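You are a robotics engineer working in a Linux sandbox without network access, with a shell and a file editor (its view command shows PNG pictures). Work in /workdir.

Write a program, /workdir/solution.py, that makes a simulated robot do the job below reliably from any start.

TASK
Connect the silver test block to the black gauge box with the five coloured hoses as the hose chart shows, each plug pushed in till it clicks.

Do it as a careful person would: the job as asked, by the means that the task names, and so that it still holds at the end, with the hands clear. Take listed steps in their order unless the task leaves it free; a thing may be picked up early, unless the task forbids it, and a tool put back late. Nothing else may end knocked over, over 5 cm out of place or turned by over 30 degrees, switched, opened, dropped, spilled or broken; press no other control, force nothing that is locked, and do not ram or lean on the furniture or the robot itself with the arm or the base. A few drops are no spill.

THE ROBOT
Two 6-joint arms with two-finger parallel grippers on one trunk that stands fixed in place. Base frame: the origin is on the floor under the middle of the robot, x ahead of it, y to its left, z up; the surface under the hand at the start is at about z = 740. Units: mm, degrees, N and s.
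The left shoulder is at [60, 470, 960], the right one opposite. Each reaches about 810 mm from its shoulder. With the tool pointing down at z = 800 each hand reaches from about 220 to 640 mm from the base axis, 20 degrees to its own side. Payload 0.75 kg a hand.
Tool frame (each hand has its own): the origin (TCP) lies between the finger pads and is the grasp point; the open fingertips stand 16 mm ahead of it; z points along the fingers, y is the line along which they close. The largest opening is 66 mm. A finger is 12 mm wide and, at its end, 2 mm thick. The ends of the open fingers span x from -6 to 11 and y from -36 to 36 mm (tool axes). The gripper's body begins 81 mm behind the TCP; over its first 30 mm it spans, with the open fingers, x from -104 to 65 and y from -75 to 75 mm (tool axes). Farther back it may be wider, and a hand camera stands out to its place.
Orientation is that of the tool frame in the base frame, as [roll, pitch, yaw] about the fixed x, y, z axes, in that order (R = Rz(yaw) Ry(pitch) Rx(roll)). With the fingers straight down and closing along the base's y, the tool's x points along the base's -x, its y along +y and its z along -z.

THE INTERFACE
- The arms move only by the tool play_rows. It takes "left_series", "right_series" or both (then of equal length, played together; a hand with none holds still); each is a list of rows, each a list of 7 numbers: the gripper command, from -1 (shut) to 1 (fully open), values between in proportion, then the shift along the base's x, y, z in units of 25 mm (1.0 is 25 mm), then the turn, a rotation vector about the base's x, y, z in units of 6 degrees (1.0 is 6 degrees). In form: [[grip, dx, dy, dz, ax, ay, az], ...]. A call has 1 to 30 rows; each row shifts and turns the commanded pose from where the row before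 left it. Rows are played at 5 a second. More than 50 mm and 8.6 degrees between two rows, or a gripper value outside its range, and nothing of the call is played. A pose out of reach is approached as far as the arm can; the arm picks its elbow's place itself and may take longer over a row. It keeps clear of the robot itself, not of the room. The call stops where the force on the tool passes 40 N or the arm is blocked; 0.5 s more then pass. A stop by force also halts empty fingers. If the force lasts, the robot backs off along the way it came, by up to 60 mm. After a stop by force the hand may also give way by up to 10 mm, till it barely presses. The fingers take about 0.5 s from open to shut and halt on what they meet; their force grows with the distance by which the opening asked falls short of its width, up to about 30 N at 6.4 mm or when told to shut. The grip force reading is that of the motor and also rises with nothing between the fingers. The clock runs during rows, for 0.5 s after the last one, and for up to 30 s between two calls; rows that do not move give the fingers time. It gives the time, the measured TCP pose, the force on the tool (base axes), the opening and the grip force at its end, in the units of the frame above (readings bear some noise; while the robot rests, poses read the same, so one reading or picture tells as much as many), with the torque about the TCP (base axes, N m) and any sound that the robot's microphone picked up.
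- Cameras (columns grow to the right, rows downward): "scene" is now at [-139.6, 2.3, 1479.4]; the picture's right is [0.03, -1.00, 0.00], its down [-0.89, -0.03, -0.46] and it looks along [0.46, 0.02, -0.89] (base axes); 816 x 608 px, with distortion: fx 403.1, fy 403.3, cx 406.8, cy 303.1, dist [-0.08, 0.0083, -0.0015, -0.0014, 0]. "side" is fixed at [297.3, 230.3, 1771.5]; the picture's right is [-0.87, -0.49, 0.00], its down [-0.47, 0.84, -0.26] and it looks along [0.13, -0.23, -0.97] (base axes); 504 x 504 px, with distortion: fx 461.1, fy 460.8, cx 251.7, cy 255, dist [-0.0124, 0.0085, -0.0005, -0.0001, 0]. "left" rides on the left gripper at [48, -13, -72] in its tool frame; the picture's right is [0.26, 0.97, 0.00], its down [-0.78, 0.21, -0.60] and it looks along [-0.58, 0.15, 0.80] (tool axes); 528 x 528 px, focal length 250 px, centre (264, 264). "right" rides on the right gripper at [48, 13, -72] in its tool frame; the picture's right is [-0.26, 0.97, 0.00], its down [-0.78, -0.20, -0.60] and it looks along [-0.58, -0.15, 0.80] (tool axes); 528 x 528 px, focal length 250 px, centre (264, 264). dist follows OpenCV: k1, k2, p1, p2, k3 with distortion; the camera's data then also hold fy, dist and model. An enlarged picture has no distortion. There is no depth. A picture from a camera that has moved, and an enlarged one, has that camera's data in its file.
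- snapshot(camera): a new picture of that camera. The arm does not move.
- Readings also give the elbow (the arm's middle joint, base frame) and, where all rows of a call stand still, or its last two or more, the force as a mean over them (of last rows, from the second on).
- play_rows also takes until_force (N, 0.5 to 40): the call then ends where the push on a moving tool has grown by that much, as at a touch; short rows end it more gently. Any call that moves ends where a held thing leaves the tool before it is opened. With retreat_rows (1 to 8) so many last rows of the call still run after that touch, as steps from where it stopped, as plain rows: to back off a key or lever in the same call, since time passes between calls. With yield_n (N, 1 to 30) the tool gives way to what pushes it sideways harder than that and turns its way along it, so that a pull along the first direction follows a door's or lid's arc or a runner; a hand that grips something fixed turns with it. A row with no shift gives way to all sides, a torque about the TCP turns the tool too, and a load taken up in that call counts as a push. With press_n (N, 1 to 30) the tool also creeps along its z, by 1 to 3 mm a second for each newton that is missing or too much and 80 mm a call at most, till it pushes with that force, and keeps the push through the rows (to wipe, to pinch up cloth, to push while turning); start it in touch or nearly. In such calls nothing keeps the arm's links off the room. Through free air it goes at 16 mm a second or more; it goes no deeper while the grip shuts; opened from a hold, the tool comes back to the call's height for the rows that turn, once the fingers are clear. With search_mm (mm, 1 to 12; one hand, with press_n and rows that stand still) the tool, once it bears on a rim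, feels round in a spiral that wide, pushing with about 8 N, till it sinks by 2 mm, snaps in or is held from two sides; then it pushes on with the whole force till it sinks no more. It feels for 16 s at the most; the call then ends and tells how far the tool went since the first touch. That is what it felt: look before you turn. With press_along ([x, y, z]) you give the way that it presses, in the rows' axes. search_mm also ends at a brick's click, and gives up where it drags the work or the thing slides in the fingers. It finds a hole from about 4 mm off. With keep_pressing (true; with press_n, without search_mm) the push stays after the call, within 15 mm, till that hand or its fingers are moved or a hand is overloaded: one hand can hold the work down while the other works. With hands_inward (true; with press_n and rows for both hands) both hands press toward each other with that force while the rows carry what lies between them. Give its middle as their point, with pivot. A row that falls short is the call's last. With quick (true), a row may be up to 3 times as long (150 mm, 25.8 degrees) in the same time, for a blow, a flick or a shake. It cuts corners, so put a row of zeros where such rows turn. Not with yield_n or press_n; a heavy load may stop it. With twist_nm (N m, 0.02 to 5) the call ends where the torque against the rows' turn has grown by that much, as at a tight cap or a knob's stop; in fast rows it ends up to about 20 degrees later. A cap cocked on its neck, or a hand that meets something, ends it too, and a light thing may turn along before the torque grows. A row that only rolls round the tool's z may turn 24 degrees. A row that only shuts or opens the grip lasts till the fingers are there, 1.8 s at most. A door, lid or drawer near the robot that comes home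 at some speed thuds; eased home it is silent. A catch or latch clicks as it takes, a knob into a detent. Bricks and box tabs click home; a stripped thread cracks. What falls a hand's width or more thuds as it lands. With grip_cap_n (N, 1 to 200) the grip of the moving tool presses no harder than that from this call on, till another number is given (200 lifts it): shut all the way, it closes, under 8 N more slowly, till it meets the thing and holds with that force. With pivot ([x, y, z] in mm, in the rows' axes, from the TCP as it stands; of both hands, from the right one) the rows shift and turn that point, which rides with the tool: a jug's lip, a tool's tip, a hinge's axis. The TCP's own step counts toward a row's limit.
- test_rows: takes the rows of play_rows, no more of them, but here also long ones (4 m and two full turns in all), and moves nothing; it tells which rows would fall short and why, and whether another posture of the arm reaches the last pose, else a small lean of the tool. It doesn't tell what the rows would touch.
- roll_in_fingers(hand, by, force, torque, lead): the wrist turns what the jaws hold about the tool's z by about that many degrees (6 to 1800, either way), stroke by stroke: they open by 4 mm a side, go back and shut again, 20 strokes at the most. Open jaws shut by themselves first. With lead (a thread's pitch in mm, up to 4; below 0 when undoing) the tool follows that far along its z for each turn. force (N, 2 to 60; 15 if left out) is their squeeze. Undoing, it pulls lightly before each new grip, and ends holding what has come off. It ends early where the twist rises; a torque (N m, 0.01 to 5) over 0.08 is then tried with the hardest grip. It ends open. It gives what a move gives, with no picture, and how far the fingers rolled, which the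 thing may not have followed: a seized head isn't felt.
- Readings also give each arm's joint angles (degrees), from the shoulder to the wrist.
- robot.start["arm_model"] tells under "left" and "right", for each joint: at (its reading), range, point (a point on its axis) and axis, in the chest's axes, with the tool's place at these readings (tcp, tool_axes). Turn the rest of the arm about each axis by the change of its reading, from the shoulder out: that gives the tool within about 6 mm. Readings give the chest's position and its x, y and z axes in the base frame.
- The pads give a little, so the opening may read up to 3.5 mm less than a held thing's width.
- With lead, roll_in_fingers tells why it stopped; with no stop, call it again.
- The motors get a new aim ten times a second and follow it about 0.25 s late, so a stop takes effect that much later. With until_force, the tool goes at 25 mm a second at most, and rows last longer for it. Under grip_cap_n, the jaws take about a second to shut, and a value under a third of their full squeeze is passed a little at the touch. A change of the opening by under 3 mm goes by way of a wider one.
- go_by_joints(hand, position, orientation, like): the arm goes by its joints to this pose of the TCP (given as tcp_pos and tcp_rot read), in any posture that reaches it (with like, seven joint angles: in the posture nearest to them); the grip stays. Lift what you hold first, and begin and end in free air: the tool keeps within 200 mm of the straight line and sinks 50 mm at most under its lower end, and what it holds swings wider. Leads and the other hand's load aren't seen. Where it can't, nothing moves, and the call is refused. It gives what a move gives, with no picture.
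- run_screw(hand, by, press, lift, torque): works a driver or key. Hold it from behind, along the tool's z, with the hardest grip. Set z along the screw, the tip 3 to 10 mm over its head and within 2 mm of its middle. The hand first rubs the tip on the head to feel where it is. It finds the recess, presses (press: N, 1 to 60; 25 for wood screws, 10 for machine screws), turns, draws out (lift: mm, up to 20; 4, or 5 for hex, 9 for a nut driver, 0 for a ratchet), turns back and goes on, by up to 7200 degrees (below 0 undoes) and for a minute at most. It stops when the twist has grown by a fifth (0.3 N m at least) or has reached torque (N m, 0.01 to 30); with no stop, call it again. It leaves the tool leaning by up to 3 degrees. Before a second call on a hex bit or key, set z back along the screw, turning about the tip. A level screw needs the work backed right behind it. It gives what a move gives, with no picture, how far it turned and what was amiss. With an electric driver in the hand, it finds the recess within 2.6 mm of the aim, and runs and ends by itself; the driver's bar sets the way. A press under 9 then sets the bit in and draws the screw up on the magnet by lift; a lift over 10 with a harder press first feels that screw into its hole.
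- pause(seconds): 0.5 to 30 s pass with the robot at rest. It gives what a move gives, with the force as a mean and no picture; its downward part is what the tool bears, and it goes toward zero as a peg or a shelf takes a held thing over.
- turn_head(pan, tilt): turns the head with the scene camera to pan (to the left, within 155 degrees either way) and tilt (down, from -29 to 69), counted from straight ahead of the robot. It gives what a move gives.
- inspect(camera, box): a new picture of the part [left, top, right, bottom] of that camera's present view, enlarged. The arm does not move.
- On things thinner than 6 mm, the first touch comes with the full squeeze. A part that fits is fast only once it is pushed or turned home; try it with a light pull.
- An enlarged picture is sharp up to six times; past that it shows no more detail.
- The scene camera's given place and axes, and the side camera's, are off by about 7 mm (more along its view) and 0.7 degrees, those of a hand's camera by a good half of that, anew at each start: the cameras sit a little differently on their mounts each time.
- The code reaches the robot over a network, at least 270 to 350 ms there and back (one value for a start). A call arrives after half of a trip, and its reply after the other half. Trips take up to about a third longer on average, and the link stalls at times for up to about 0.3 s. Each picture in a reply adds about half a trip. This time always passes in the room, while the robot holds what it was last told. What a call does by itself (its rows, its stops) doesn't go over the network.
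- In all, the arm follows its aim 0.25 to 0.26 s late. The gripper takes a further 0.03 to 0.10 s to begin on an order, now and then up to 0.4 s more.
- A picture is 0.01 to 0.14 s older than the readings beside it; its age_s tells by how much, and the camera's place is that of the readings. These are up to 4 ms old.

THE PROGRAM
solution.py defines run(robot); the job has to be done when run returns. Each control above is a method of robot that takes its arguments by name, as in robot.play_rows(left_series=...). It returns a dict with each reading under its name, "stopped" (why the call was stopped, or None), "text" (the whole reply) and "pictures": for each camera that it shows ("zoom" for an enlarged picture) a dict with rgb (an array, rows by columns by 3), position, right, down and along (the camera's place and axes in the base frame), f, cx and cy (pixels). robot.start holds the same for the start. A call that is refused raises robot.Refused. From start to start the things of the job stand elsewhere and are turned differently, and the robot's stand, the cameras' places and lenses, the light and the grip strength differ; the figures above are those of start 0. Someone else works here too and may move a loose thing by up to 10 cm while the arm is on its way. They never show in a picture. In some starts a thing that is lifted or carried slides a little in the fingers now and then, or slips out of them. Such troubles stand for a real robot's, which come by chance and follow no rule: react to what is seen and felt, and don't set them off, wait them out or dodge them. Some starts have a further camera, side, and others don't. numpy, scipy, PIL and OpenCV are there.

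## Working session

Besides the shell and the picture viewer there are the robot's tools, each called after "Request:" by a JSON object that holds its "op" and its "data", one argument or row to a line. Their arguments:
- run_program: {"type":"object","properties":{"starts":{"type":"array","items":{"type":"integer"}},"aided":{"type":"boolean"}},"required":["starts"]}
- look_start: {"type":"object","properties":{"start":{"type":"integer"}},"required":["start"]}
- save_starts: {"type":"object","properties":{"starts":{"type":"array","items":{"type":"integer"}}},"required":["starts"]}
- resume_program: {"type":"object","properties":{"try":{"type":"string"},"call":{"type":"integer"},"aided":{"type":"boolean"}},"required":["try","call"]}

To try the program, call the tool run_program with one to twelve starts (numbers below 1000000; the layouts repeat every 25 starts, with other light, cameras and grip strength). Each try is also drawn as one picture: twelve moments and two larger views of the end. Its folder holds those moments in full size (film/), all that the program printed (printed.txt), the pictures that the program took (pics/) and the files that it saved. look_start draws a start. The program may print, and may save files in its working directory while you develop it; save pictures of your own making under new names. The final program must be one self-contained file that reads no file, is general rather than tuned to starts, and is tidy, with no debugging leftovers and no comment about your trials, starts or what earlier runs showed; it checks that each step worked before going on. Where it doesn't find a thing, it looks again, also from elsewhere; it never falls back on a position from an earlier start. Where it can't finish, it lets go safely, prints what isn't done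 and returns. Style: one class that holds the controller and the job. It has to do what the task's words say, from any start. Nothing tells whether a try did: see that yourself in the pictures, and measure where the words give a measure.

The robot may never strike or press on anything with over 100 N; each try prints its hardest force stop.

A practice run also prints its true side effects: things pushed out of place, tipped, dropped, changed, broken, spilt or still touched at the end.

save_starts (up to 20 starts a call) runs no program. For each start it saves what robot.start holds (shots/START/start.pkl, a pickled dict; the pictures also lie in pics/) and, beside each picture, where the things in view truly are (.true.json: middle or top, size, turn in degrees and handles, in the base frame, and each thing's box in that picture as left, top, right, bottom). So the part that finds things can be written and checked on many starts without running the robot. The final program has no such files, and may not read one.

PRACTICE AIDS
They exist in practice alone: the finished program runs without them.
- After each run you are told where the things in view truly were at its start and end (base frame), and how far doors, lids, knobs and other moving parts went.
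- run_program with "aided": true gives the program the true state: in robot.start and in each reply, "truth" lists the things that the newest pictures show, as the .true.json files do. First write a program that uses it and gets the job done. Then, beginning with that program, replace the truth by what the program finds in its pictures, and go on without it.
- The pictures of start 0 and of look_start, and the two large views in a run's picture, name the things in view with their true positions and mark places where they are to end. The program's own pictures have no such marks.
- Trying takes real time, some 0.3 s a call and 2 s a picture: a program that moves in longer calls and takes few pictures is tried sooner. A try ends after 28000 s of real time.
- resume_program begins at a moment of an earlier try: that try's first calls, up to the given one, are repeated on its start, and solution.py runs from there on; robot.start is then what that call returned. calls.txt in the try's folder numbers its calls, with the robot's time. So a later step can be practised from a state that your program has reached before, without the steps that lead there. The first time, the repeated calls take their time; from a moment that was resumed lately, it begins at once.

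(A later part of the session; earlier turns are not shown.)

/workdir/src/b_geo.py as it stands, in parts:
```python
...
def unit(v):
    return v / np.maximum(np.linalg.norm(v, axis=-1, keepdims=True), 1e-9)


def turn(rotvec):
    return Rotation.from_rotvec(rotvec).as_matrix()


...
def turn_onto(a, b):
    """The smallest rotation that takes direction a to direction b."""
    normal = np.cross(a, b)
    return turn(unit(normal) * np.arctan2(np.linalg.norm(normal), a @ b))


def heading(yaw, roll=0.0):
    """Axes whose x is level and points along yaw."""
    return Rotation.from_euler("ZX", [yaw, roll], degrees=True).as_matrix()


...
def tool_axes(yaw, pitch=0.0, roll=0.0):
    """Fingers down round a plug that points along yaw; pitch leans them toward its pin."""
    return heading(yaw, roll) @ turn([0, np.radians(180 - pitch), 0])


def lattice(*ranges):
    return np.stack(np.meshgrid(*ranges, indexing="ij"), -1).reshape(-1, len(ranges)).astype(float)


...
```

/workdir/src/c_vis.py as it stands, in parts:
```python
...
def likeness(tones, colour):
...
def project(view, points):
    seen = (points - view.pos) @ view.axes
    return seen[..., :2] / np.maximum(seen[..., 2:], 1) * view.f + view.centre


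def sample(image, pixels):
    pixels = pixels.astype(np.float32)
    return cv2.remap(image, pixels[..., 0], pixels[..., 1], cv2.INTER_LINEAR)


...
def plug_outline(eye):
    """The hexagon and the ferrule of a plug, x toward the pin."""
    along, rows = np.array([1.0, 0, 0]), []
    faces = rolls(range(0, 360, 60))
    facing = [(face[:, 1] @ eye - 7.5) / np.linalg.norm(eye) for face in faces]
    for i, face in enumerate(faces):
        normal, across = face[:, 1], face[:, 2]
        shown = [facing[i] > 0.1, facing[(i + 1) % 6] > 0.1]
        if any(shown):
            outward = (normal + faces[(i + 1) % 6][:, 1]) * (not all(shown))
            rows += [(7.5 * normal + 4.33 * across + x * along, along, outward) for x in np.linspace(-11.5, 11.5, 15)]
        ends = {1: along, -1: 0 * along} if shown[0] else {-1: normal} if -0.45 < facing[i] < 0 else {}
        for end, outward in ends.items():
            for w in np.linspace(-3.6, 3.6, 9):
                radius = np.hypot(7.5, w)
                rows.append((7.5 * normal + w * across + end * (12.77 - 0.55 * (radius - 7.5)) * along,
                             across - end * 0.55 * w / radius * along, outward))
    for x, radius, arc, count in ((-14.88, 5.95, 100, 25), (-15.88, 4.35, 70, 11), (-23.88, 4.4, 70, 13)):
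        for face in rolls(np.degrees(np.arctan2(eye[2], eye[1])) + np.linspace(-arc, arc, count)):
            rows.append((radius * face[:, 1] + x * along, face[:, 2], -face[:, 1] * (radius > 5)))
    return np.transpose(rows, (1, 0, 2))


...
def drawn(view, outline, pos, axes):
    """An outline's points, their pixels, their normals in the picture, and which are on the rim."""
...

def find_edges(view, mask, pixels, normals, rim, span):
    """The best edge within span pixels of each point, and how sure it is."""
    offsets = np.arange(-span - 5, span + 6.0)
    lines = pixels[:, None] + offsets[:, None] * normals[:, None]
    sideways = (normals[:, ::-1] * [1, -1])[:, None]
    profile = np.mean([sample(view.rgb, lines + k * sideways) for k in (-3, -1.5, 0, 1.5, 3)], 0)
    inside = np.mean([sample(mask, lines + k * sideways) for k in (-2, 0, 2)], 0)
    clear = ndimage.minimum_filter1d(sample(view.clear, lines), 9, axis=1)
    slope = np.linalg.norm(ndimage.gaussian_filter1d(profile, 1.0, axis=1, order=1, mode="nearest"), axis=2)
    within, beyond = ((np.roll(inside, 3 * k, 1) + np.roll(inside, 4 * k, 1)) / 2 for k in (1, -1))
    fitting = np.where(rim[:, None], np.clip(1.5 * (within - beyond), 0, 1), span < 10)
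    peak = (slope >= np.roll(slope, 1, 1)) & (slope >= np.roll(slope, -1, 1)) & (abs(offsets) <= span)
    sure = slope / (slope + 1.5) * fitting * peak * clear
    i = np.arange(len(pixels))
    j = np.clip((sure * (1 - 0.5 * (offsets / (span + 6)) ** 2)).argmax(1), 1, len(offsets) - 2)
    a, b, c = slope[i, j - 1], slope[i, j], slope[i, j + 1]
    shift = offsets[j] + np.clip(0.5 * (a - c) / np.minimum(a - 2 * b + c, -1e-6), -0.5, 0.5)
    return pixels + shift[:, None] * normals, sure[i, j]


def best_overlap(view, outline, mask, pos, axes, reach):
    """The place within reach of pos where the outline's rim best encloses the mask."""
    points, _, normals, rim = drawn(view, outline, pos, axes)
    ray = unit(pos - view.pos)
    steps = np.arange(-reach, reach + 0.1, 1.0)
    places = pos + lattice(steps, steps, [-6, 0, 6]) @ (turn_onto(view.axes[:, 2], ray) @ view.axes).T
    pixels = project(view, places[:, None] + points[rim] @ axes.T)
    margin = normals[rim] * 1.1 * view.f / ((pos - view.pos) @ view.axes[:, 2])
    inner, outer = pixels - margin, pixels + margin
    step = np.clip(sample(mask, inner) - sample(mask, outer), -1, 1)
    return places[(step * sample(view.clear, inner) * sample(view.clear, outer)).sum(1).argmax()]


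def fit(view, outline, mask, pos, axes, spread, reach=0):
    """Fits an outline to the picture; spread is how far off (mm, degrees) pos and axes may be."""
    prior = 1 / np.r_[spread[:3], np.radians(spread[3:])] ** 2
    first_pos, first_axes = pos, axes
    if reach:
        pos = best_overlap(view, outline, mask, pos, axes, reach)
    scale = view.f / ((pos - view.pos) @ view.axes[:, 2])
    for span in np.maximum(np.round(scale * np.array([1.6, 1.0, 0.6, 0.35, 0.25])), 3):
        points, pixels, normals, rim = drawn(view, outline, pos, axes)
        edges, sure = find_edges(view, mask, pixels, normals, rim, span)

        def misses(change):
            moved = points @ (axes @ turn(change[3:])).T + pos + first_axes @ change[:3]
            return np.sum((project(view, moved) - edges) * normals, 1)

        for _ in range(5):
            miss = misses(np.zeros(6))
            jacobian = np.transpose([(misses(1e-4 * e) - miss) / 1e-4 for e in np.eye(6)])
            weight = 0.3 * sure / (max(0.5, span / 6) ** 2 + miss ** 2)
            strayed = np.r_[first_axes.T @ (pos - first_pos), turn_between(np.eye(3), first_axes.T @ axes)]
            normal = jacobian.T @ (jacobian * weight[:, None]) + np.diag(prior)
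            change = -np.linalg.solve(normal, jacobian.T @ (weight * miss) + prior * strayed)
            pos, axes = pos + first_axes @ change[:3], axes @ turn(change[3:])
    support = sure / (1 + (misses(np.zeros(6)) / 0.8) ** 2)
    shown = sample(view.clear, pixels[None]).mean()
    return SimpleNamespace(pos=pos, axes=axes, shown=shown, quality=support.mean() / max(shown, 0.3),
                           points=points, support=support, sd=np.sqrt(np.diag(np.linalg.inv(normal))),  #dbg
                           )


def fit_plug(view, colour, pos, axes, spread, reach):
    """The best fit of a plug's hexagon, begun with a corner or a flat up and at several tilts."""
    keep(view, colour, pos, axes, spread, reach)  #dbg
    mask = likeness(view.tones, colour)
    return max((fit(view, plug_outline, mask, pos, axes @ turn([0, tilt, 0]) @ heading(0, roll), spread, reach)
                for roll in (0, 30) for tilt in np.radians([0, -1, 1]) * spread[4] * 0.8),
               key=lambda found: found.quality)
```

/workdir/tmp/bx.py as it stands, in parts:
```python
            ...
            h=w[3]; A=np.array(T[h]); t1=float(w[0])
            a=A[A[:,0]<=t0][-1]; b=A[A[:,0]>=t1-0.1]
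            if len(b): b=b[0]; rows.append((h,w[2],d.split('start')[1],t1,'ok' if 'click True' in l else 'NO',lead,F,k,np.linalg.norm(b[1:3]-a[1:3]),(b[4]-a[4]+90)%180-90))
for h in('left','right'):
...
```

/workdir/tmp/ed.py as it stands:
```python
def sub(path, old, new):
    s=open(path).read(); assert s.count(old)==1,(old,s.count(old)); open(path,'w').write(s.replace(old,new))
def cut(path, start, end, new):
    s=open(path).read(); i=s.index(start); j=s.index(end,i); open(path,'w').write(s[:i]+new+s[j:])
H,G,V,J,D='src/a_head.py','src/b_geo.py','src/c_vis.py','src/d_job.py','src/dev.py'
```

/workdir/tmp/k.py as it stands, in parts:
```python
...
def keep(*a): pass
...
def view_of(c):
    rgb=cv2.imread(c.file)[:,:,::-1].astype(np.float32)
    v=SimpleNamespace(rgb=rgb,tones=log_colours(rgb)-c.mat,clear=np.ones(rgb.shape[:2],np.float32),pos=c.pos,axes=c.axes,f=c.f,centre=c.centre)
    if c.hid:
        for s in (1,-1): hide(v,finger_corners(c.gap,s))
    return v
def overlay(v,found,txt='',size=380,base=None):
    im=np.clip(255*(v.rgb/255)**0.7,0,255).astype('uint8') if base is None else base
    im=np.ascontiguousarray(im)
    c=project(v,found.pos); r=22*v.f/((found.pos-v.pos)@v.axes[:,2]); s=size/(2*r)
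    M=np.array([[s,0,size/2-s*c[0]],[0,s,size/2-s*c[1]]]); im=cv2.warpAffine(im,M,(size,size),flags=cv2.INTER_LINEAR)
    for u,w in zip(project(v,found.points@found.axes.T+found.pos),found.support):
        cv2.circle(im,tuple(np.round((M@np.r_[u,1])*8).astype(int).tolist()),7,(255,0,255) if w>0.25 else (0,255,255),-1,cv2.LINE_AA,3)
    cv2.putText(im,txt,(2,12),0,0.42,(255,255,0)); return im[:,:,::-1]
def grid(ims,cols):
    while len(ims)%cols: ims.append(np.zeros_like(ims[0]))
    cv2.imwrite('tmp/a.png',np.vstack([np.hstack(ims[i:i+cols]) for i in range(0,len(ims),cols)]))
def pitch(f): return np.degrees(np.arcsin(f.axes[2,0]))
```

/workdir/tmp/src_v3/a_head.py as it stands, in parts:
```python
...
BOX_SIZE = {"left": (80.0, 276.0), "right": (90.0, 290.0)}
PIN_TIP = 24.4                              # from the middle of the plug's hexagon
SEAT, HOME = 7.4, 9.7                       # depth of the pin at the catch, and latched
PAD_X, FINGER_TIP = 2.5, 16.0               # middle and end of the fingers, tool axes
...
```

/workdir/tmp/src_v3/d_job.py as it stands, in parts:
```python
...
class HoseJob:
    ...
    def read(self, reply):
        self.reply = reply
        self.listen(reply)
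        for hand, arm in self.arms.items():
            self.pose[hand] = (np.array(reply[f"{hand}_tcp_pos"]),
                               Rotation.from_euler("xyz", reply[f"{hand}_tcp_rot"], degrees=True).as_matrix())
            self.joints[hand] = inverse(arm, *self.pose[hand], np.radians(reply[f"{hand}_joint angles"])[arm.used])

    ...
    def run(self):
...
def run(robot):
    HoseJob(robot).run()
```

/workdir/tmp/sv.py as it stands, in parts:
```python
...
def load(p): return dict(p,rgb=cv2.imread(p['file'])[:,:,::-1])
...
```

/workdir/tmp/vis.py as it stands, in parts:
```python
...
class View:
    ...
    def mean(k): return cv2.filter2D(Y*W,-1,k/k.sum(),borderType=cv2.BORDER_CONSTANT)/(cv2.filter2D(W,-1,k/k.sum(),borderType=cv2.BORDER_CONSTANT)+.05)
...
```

```bash
cd /workdir && python3 - <<'E'
import pickle,glob,re,numpy as np
am,L=pickle.load(open('runs/024_start1/log.pkl','rb'))
t=0
for n,kw,r in L[:80]:
    t=r.get('t',t)
    print(n[:4],t,len(r.get('truth') or []),''.join('B' if x['name']=='silver test block' else 'G' if x['name']=='black gauge box' else '' for x in r.get('truth') or []),end=' | ')
E
```

```text
play 3.2 16  | snap 3.2 16  | snap 3.2 16  | play 6.2 16  | snap 6.2 16  | play 11.7 16  | turn 13.1 16  | snap 13.1 16  | insp 13.1 16  | insp 13.1 16  | play 22.1 16  | insp 22.1 16  | insp 22.1 16  | test 22.1 16  | test 22.1 16  | play 26.0 16  | insp 26.0 16  | insp 26.0 16  | test 26.0 16  | test 26.0 16  | play 30.2 16  | play 31.4 16  | play 33.5 16 B | insp 33.5 16 B | insp 33.5 16 B | play 39.0 16 B | play 41.7 16 B | insp 41.7 16 B | play 44.7 16 B | insp 44.7 16 B | play 47.3 16 B | play 48.8 16 B | insp 48.8 16 B | play 51.0 16 B | play 52.2 16 B | play 53.5 16 B | play 54.8 16 B | play 56.1 16 B | play 57.4 16 B | play 58.6 16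 B | play 59.9 16 B | play 61.2 16 B | play 62.4 16 B | play 63.7 16 B | play 65.0 16 B | play 66.3 16 B | play 67.5 16 B | play 68.8 16 B | insp 68.8 16 B | play 70.8 16 B | play 72.0 16 B | play 74.1 16 B | play 76.6 16 B | insp 76.6 16 B | play 80.2 16 G | insp 80.2 16 G | play 82.7 16 G | play 84.2 16 G | insp 84.2 16 G | play 86.4 16 G | play 87.7 16 G | play 88.9 16 G | play 90.3 16 G | play 91.5 16 G | play 92.8 16 G | play 94.1 16 G | play 95.4 16 G | play 96.6 16 G | play 97.9 16 G | play 99.2 16 G | play 100.5 16 G | play 101.8 16 G | play 103.0 16 G | play 104.3 16 G | play 105.5 16 G | insp 105.5 16 G | play 107.6 16 G | play 108.8 16 G | play 110.9 16 G | play 115.0 16  | 
```

```bash
cd /workdir && python3 - <<'E'
exec(open('tmp/ed.py').read())
sub('tmp/bx.py',"a=A[A[:,0]<=t0][-1]; b=A[A[:,0]>=t1-0.1]\n            if len(b): b=b[0];","b=A[(A[:,0]>=t0-5)&(A[:,0]<=t1)] if len(A) else []\n            if len(b): a=b[0]; b=b[-1];")
E
python3 tmp/bx.py 024
```

```text
left blue 1 +1 F6 0mm+0 | 2 +1 F4 0mm+0 | 3 +1 F6 0mm+0 | 4 +1 F8 0mm+0 | 5 +1 F6 0mm+0 | 6 +1 F5 0mm+0 | 7 +1 F5 0mm+0 | 8 +1 F4 0mm+0 | 9 +1 F6 0mm+0 | 10X +1 F17 12mm-6 | 10 +1 F10 6mm-2 | 11 +1 F8 1mm-1
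left green 0 +1 F6 0mm+0 | 1 +1 F6 0mm+0 | 2 +1 F6 0mm+0 | 4 +1 F6 0mm+0 | 5 +1 F5 0mm+0 | 7 +1 F11 0mm+0 | 8 +1 F7 0mm+0 | 9 +1 F7 0mm+0 | 11 +1 F7 0mm+0
left red 0 +1 F7 0mm+0 | 1 +1 F6 0mm+0 | 2 +1 F6 0mm+0 | 3 +1 F5 0mm+0 | 5 +1 F7 0mm+0 | 6 +1 F5 0mm+0 | 7 -1 F6 0mm+0 | 8 +1 F6 0mm+0 | 9 +1 F8 0mm+0 | 10 +1 F7 0mm+0 | 11 +1 F4 0mm+0
left yellow 0X -1 F7 0mm+0 | 0 +1 F8 0mm+0 | 1 +1 F7 0mm+0 | 2 +1 F6 0mm+0 | 5 +1 F7 0mm+0 | 6 +1 F5 0mm+0 | 7 +1 F7 0mm+0 | 8 +1 F8 0mm+0 | 9 +1 F8 0mm+0 | 10X +1 F24 17mm+8 | 11 +1 F3 0mm+0
left white 0 +1 F7 0mm+0 | 1 +1 F7 0mm+0 | 2 +1 F6 1mm+0 | 3 +1 F8 0mm+0 | 4X +1 F26 9mm+4 | 4 +1 F8 1mm+0 | 5 +1 F8 0mm+0 | 6 +1 F4 0mm+0 | 7X +1 F7 0mm+0 | 7 +1 F5 0mm+0 | 8 +1 F13 1mm+1 | 9 +1 F6 0mm+0 | 11 +1 F6 0mm+0
right blue 1 +1 F7 0mm-1 | 2X +1 F6 1mm-1 | 2 +1 F6 0mm+0 | 3 +1 F8 0mm+0 | 4X -1 F7 0mm+0 | 5 +1 F4 0mm+0 | 6 +1 F5 0mm-1 | 7 +1 F6 0mm+0 | 8 +1 F4 1mm+0 | 9 +1 F7 0mm+0 | 10X -1 F8 0mm+0 | 10 +1 F5 0mm+0 | 11 +1 F2 0mm+0
right green 0 +1 F5 0mm+0 | 1 +1 F6 0mm+0 | 2 +1 F6 0mm+0 | 3X +1 F7 0mm+0 | 3 +1 F7 0mm+0 | 4 -1 F15 1mm+0 | 5 +1 F3 0mm+0 | 7 +1 F5 0mm+0 | 8 +1 F8 2mm+0 | 9 +1 F7 0mm+0 | 11 +1 F9 0mm+0
right red 0 +1 F9 0mm+0 | 1 +1 F6 0mm+0 | 2 -1 F19 4mm-1 | 3 +1 F6 0mm+0 | 5 +1 F6 0mm+0 | 6 +1 F7 0mm+0 | 7X +1 F24 6mm-2 | 7 +1 F7 1mm+0 | 8 -1 F10 11mm-3 | 9 +1 F6 0mm+0 | 10 -1 F7 1mm+0 | 11 +1 F7 0mm+0
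right yellow 7 +1 F5 0mm+0
right white 0 +1 F4 0mm+0 | 1 +1 F7 0mm+1 | 2 -1 F9 0mm+0 | 3 +1 F5 0mm+0 | 4 -1 F6 0mm+0 | 5 +1 F6 0mm+0 | 6X +1 F16 4mm+2 | 7 +1 F5 1mm+0 | 8 -1 F8 9mm+3 | 9 -1 F30 2mm+0 | 11 -1 F19 2mm+2
```

```bash
cd /workdir && cat tmp/k4.py; cat tmp/k5.py
```

```text
exec(open('tmp/k.py').read())
part=int(sys.argv[1])
C=[c for c in cases('024*')][part::2]
R=[]
for c in C:
    v=view_of(c); col,pos,axes,spread,reach=c.args; m=likeness(v.tones,col); out={}
    for roll in (0,15,30,45):
        for tilt in (0,-1,1):
            for dz in (0,-5,5):
                if dz and (tilt or roll%30): continue
                f=fit(v,plug_outline,m,pos+dz*unit(pos-v.pos),axes@turn([0,np.radians(tilt*spread[4]*0.8),0])@heading(0,roll),spread,reach)
                out[roll,tilt,dz]=f
    R.append((c,out))
pickle.dump(R,open(f'tmp/k4_{part}.pkl','wb'))
exec(open('tmp/k.py').read())
R=pickle.load(open('tmp/k4_0.pkl','rb'))+pickle.load(open('tmp/k4_1.pkl','rb'))
tip=lambda f:f.pos+24.4*f.axes[:,0]
for held in (True,False):
    RR=[r for r in R if r[0].held==held]
    Q=np.array([max(f.quality for f in o.values()) for c,o in RR]); print('held',held,len(RR),np.percentile(Q,[1,3,5,10,25,50,90]))
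    for name,keys in (('0/30',[(0,0,0),(30,0,0)]),('tilts',[(r,t,0) for r in (0,30) for t in (0,-1,1)]),('4rolls',[(r,0,0) for r in (0,15,30,45)]),('12',[(r,t,0) for r in (0,15,30,45) for t in (0,-1,1)])):
        e=np.array([np.linalg.norm(tip(max((o[k] for k in keys),key=lambda f:f.quality))-tip(max(o.values(),key=lambda f:f.quality))) for c,o in RR])
        print('  ',name,(e[Q>0.45]>0.7).sum(),(e[Q>0.45]>2).sum())
RR=sorted([r for r in R if r[0].held==(sys.argv[1]=='h')],key=lambda r:max(f.quality for f in r[1].values()))
ims=[]
for c,o in RR[int(sys.argv[2])::int(sys.argv[3])][:20]:
    f=max(o.values(),key=lambda f:f.quality); ims.append(overlay(view_of(c),f,f'{c.run[9:]} {c.t:.0f} {c.hand[0]} g{c.gap} q{f.quality:.2f} p{pitch(f):.0f} {f.pos.round(0)}',330))
grid(ims,5)
```

```bash
cd /workdir && python3 - <<'E'
exec(open('tmp/ed.py').read())
s=open(V).read(); i=s.index('def fit_plug(')
s=s[:i]+'''def fit_plug(view, colour, pos, axes, spread, reach, good=1.0):
    """The best fit of a plug. Short of a good one, it is begun anew at other rolls and tilts."""
    keep(view, colour, pos, axes, spread, reach)  #dbg
    mask = likeness(view.tones, colour)
    fits = [fit(view, plug_outline, mask, pos, axes, spread, reach)]
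    if fits[0].quality >= good:
        return fits[0]
    level = turn_onto(axes[:, 1], unit(np.cross(view.axes[:, 2] * [0, 0, 1], axes[:, 0])) *
                      np.sign(axes[1, 1] or 1)) @ axes
    fits += [fit(view, plug_outline, mask, pos, level @ turn([0, tilt, 0]) @ heading(0, roll), spread, reach)
             for roll in (0, 15, 30, 45) for tilt in np.radians([0, -6, 6])]
    for tilts in ((-4, 4), range(-36, 37, 6), (-3, 3)):
        best = max(fits, key=lambda found: found.quality)
        if best.quality > 0.66:
            break
        front = best.pos + HEXAGON * best.axes[:, 0]
        for tilt in tilts:
            for roll in (-8, 8):
                start = turn(np.radians(tilt) * level[:, 1]) @ best.axes @ heading(0, roll)
                fits.append(fit(view, plug_outline, mask, front - HEXAGON * start[:, 0], start, spread, 2))
    return max(fits, key=lambda found: found.quality)


'''
s=s.replace('''    level = turn_onto(axes[:, 1], unit(np.cross(view.axes[:, 2] * [0, 0, 1], axes[:, 0])) *
                      np.sign(axes[1, 1] or 1)) @ axes
''','''    level = axes @ heading(0, np.degrees(np.arctan2(-axes[2, 1], axes[2, 2])) % 180)
''')
s=s.replace("end * (12.77 - 0.55","end * (HEXAGON - 0.55")
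open(V,'w').write(s)
sub(H,"PIN_TIP = 24.4                              # from the middle of the plug's hexagon","HEXAGON, PIN_TIP = 12.77, 24.4              # from the middle of the plug's hexagon to its ends")
E
cat > tmp/k6.py <<'E'
exec(open('tmp/k.py').read())
part=int(sys.argv[1]); R=pickle.load(open(f'tmp/k4_{part}.pkl','rb'))
out=[]; t0=time.time()
for c,o in R:
    q=max(f.quality for f in o.values())
    if q>0.66 and hash((c.run,c.t))%6: continue
    f=fit_plug(view_of(c),*c.args); out.append((c,f,max(o.values(),key=lambda f:f.quality)))
print(len(out),(time.time()-t0)/len(out))
pickle.dump(out,open(f'tmp/k6_{part}.pkl','wb'))
E
(python3 tmp/k6.py 0 & python3 tmp/k6.py 1; wait)
```

```text
166 0.6406766607100705
182 0.6453345948523217
```

```bash
cd /workdir && cat > tmp/k7.py <<'E'
exec(open('tmp/k.py').read())
R=pickle.load(open('tmp/k6_0.pkl','rb'))+pickle.load(open('tmp/k6_1.pkl','rb'))
tip=lambda f:f.pos+24.4*f.axes[:,0]
for held in (True,False):
    RR=[r for r in R if r[0].held==held]
    print(held,len(RR),np.percentile([f.quality for c,f,o in RR],[1,5,10,25,50]),np.percentile([o.quality for c,f,o in RR],[1,5,10,25,50]),sum(np.linalg.norm(tip(f)-tip(o))>1 and f.quality>o.quality for c,f,o in RR),sum(np.linalg.norm(tip(f)-tip(o))>1 and f.quality<o.quality for c,f,o in RR))
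RR=sorted([r for r in R if r[0].held==(sys.argv[1]=='h')],key=lambda r:r[1].quality)
ims=[overlay(view_of(c),f,f'{c.run[9:]} {c.t:.0f} {c.hand[0]} g{c.gap} q{f.quality:.2f} p{pitch(f):.0f} {f.pos.round(0)}',310) for c,f,o in RR[int(sys.argv[2])::int(sys.argv[3])][:18]]
grid(ims,6)
E
python3 tmp/k7.py h 0 3
```

```text
True 232 [0.28 0.39 0.49 0.57 0.63] [0.22 0.33 0.4  0.56 0.63] 20 2
False 116 [0.23 0.43 0.55 0.62 0.65] [0.22 0.34 0.41 0.51 0.61] 43 1
```

View /workdir/tmp/a.png

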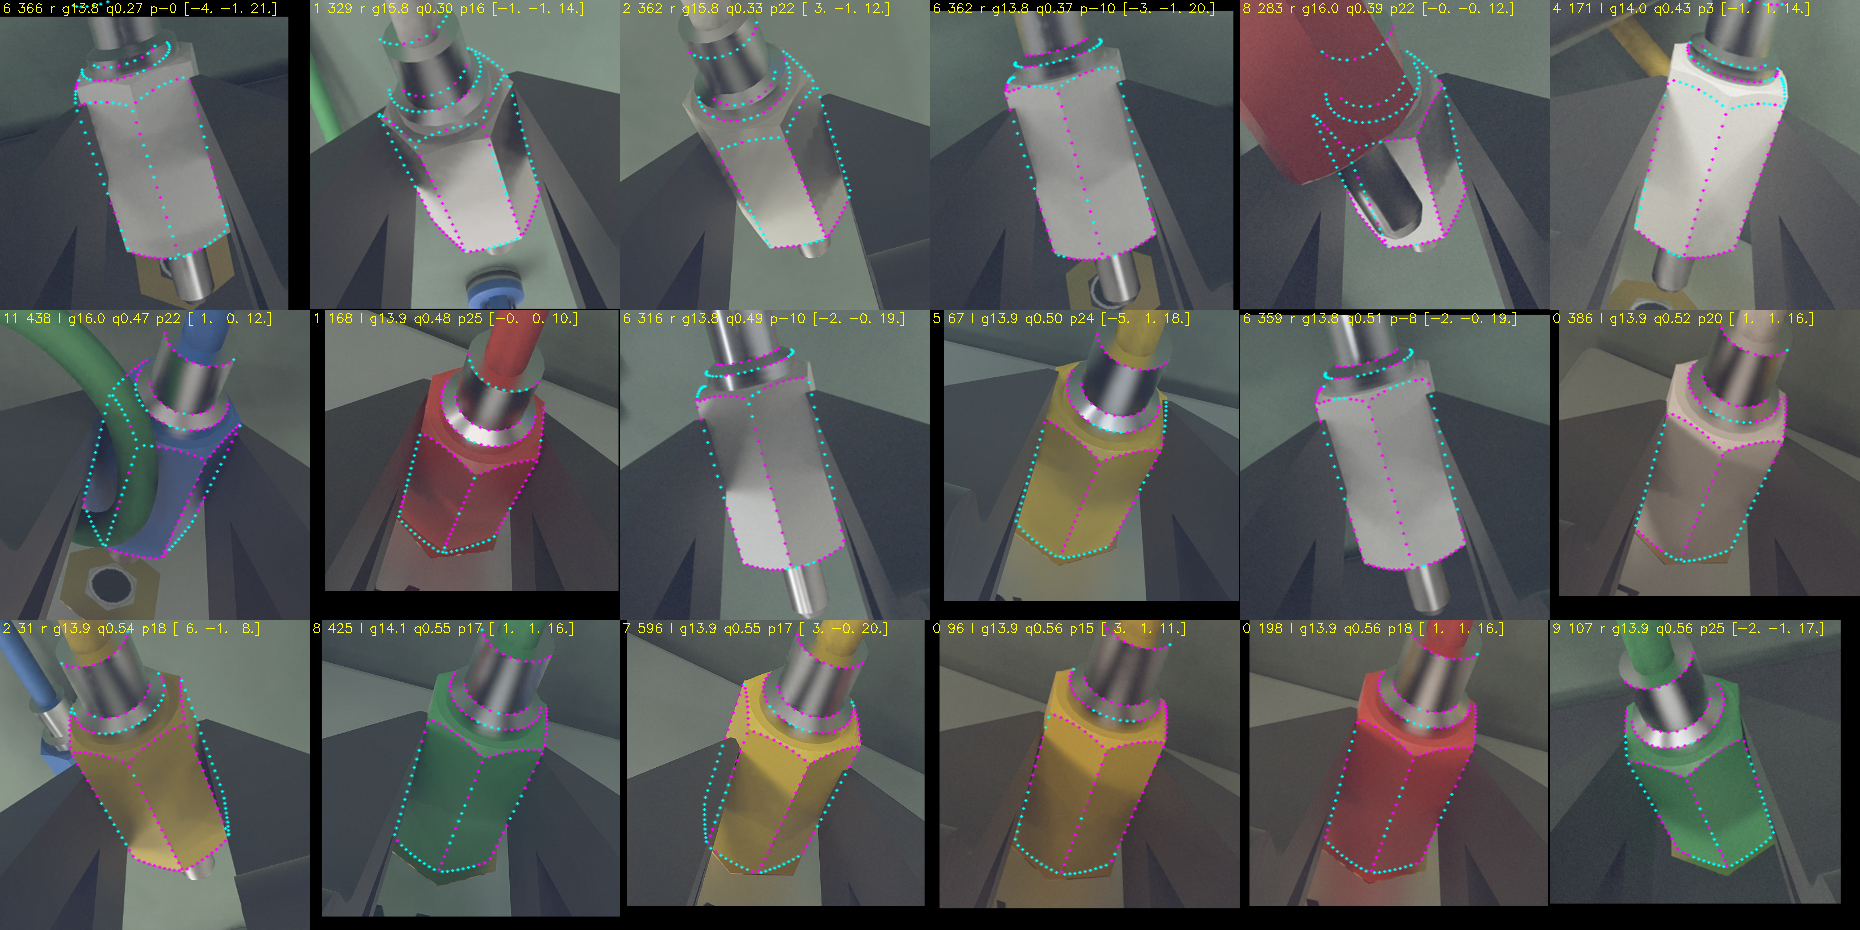

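```bash
cd /workdir && cp src/c_vis.py tmp/c_vis_a.py && python3 - <<'E'
exec(open('tmp/ed.py').read())
sub(V,"np.where(rim[:, None], np.clip(1.5 * (within - beyond), 0, 1), span < 10)","np.where(rim[:, None], np.clip(1.5 * (within - beyond), floor * (span < 10), 1), span < 10)")
sub(V,"def find_edges(view, mask, pixels, normals, rim, span):","def find_edges(view, mask, pixels, normals, rim, span, floor):")
sub(V,"find_edges(view, mask, pixels, normals, rim, span)\n","find_edges(view, mask, pixels, normals, rim, span, 0.5 * (outline is plug_outline))\n")
sub(V,"""    fits += [fit(view, plug_outline, mask, pos, level @ turn([0, tilt, 0]) @ heading(0, roll), spread, reach)
             for roll in (0, 15, 30, 45) for tilt in np.radians([0, -6, 6])]
""","""    fits += [fit(view, plug_outline, mask, pos, level @ turn([0, np.radians(tilt), 0]) @ heading(0, roll), spread, far)
             for roll in (0, 15, 30, 45) for tilt, far in ((0, reach), (-6, reach), (6, reach), (0, 0))]
""")
E
cat > tmp/k8.py <<'E'
exec(open('tmp/k.py').read())
part=int(sys.argv[1]); R=pickle.load(open(f'tmp/k6_{part}.pkl','rb'))
out=[(c,fit_plug(view_of(c),*c.args),f) for c,f,o in R if f.quality<0.62]
pickle.dump(out,open(f'tmp/k8_{part}.pkl','wb'))
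E
(python3 tmp/k8.py 0 & python3 tmp/k8.py 1; wait); sed -i 's/k6_/k8_/g' tmp/k7.py; python3 tmp/k7.py h 0 1
```

```text
True 102 [0.3  0.36 0.41 0.56 0.62] [0.27 0.32 0.37 0.5  0.56] 7 3
False 31 [0.16 0.26 0.38 0.51 0.62] [0.15 0.27 0.33 0.48 0.58] 6 1
```

View /workdir/tmp/a.png

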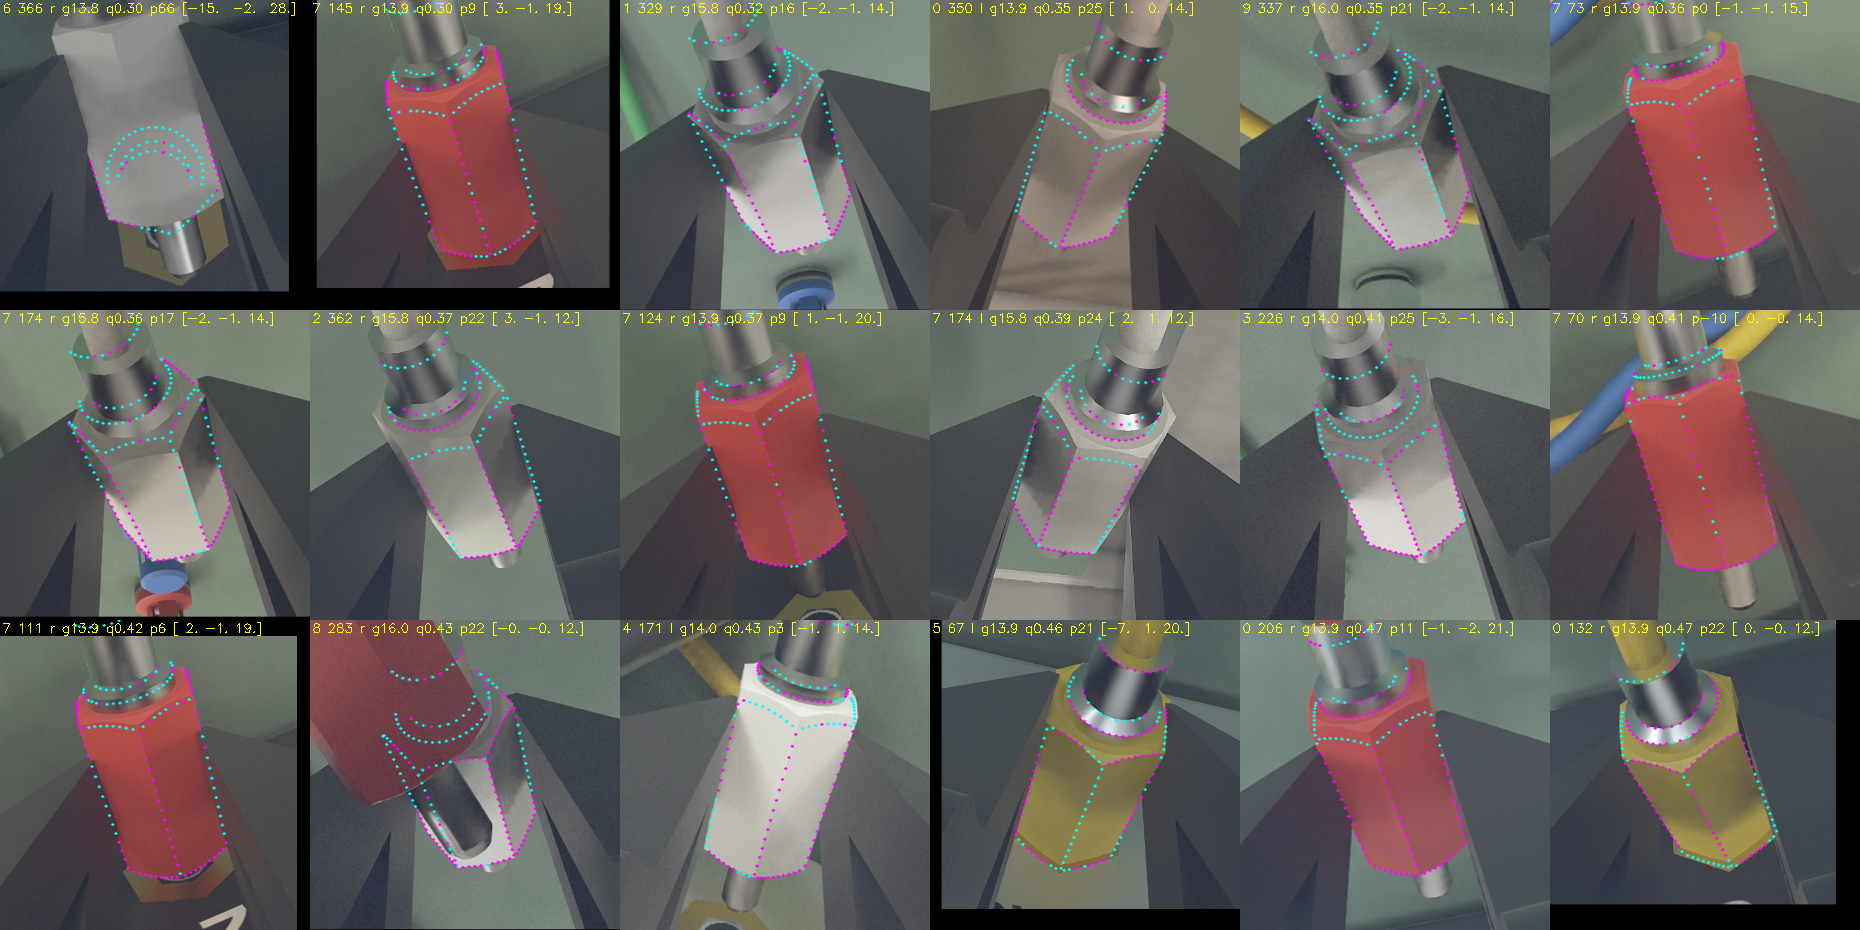

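```bash
cd /workdir && cp tmp/c_vis_a.py src/c_vis.py && python3 - <<'E'
exec(open('tmp/ed.py').read())
sub(V,"np.where(rim[:, None], np.clip(1.5 * (within - beyond), 0, 1), span < 10)","np.where(rim[:, None], np.clip(1.5 * (within - beyond), trust, 1), 1)")
sub(V,"def find_edges(view, mask, pixels, normals, rim, span):\n    \"\"\"The best edge within span pixels of each point, and how sure it is.\"\"\"","def find_edges(view, mask, pixels, normals, rim, span, trust):\n    \"\"\"The best edge within span pixels of each point, and how sure it is; trust if off the mask's.\"\"\"")
cut(V,"def best_overlap(","def fit(",'''def places_round(view, pos, reach, depths):
    """A grid of places across the line of sight to pos."""
    steps = np.arange(-reach, reach + 0.1, 1.0)
    return pos + lattice(steps, steps, depths) @ (turn_onto(view.axes[:, 2], unit(pos - view.pos)) @ view.axes).T


def best_overlap(view, outline, mask, pos, axes, reach):
    """The place within reach of pos where the outline's rim best encloses the mask."""
    points, _, normals, rim = drawn(view, outline, pos, axes)
    places = places_round(view, pos, reach, [-6, 0, 6])
    pixels = project(view, places[:, None] + points[rim] @ axes.T)
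    margin = normals[rim] * 1.1 * view.f / ((pos - view.pos) @ view.axes[:, 2])
    inner, outer = pixels - margin, pixels + margin
    step = np.clip(sample(mask, inner) - sample(mask, outer), -1, 1)
    return places[(step * sample(view.clear, inner) * sample(view.clear, outer)).sum(1).argmax()]


def edge_maps(view, blur):
    """For each of twelve directions, how near each pixel is to an edge that faces that way."""
    smooth = cv2.GaussianBlur(view.rgb, (0, 0), 1.3)
    by_row, by_column = np.gradient(smooth, axis=(0, 1))
    xx, xy, yy = ((a * b).sum(2) for a, b in ((by_column, by_column), (by_column, by_row), (by_row, by_row)))
    kernel = cv2.getStructuringElement(cv2.MORPH_ELLIPSE, (2 * round(blur) + 1,) * 2)
    maps = []
    for angle in np.radians(range(0, 360, 30)):
        power = np.maximum(2 * ((xx - yy) * np.cos(angle) + 2 * xy * np.sin(angle)) - xx - yy, 0).astype(np.float32)
        maps.append(cv2.GaussianBlur(cv2.dilate(power / (power + 1.5), kernel), (0, 0), blur) * view.clear)
    return np.array(maps)


''')
cut(V,"def fit(view","    scale = view.f / ((pos",'''def fit(view, outline, mask, pos, axes, spread, reach=0, spans=(1.6, 1.0, 0.6, 0.35, 0.25), trust=0.0):
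    """Fits an outline to the picture; spread is how far off (mm, degrees) pos and axes may be."""
    prior = 1 / np.r_[spread[:3], np.radians(spread[3:])] ** 2
    first_pos, first_axes = pos, axes
    if reach:
        pos = best_overlap(view, outline, mask, pos, axes, reach)
''')
sub(V,"np.array([1.6, 1.0, 0.6, 0.35, 0.25])","np.array(spans)")
sub(V,"find_edges(view, mask, pixels, normals, rim, span)\n","find_edges(view, mask, pixels, normals, rim, span, trust)\n")
s=open(V).read(); i=s.index('def fit_plug(')
s=s[:i]+'''def fit_plug(view, colour, pos, axes):
    return fit(view, plug_outline, likeness(view.tones, colour), pos, axes, [4, 4, 4, 10, 6, 6],
               spans=(0.8, 0.5, 0.35, 0.25), trust=0.5)


def seek_plug(view, colour, pos, axes, reach, yaws, tilts):
    """The best fit of a plug within reach of pos, turned from axes by these angles and at any roll."""
    keep(view, colour, pos, axes, reach, yaws, tilts)  #dbg
    edges = edge_maps(view, 0.3 * view.f / np.linalg.norm(pos - view.pos))
    places = places_round(view, pos, reach, [-8, -4, 0, 4, 8])
    tinted = sample(likeness(view.tones, colour),
                    project(view, places[:, None] + lattice([-9, -3, 3, 9], [-3, 3], [3]) @ axes.T)).mean(1)
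    places = places[tinted >= 0.5 * tinted.max()]
    seen = ((places - view.pos) @ view.axes).astype(np.float32)
    starts = []
    for turned in axes @ Rotation.from_euler("ZYX", lattice(yaws, tilts, range(0, 60, 12)), degrees=True).as_matrix():
        points, _, normals, _ = (part[::2] for part in drawn(view, plug_outline, pos, turned))
        direction = np.round(np.arctan2(normals[:, 1], normals[:, 0]) * 12 / np.pi).astype(int) % 12
        x, y, z = seen.T[:, :, None] + (points @ turned.T @ view.axes).T[:, None].astype(np.float32)
        column, row = (np.clip(u * view.f / z + centre + 0.5, 0, size - 1).astype(int)
                       for u, centre, size in zip((x, y), view.centre, edges.shape[:0:-1]))
        scores = edges[direction, row, column].mean(1)
        starts.append((scores.max(), places[scores.argmax()], turned))
    starts.sort(key=lambda start: -start[0])
    return max((fit_plug(view, colour, *start[1:]) for start in starts[:6]), key=lambda found: found.quality)


'''
open(V,'w').write(s)
E
cat > tmp/k8.py <<'E'
exec(open('tmp/k.py').read())
part=int(sys.argv[1]); R=pickle.load(open(f'tmp/k6_{part}.pkl','rb')); t0=time.time()
def go(c):
    col,pos,axes,spread,reach=c.args
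    if c.held: return seek_plug(view_of(c),col,np.array([PAD_X,0,13.]),tool_axes(0,22).T,9,[0],range(-44,21,4))
    return seek_plug(view_of(c),col,pos,axes,8,range(-10,11,5),[-6,0,6])
out=[(c,go(c),f) for c,f,o in R]
print((time.time()-t0)/len(out))
pickle.dump(out,open(f'tmp/k8_{part}.pkl','wb'))
E
python3 - <<'E'
exec(open('/workdir/tmp/k.py').read())
from types import SimpleNamespace as S
for t in (-20,0,20): print(t,pitch(S(axes=tool_axes(0,22).T@Rotation.from_euler("ZYX",[0,t,0],degrees=True).as_matrix())))
E
```

```text
-20 2.0000000000000138
0 22.000000000000007
20 41.99999999999999
```

```bash
cd /workdir && (python3 tmp/k8.py 0 & python3 tmp/k8.py 1; wait); python3 tmp/k7.py h 0 1
```

```text
0.3401684042919113
0.3381608567395053
True 232 [0.47 0.56 0.6  0.63 0.67] [0.28 0.39 0.49 0.57 0.63] 17 5
False 116 [0.28 0.49 0.59 0.64 0.68] [0.23 0.43 0.55 0.62 0.65] 5 3
```

View /workdir/tmp/a.png

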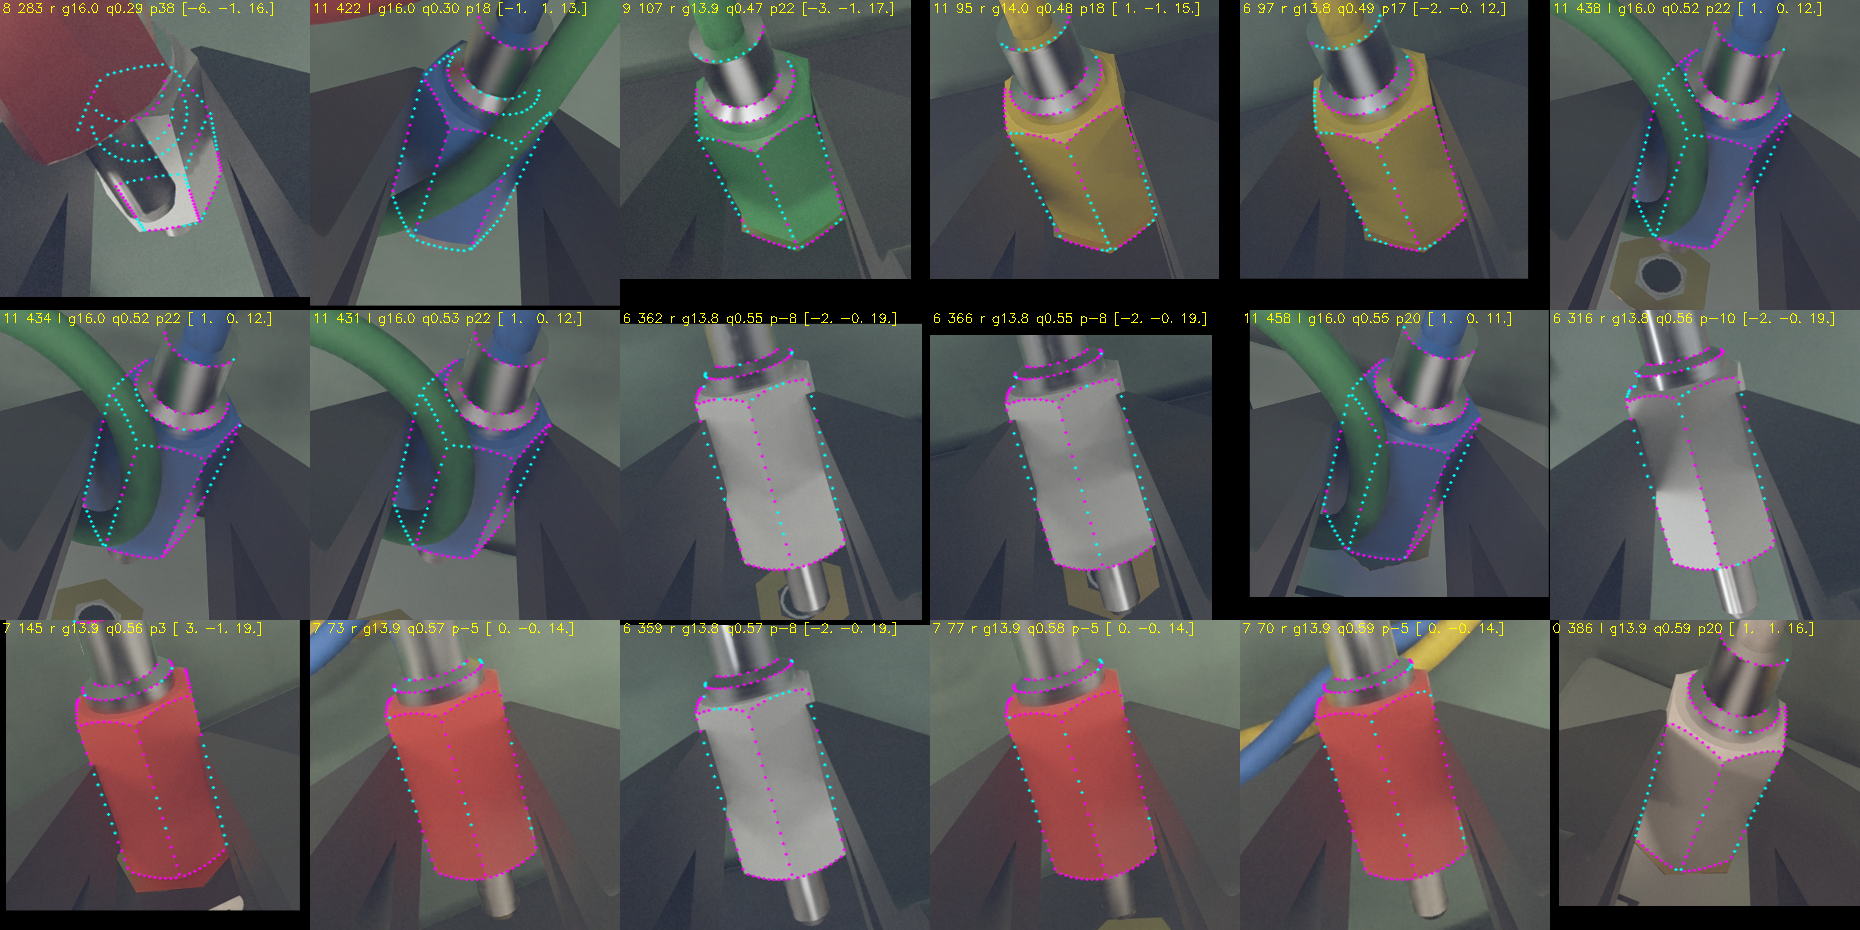

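```bash
cd /workdir && python3 tmp/k7.py l 0 1
```

```text
True 232 [0.47 0.56 0.6  0.63 0.67] [0.28 0.39 0.49 0.57 0.63] 17 5
False 116 [0.28 0.49 0.59 0.64 0.68] [0.23 0.43 0.55 0.62 0.65] 5 3
```

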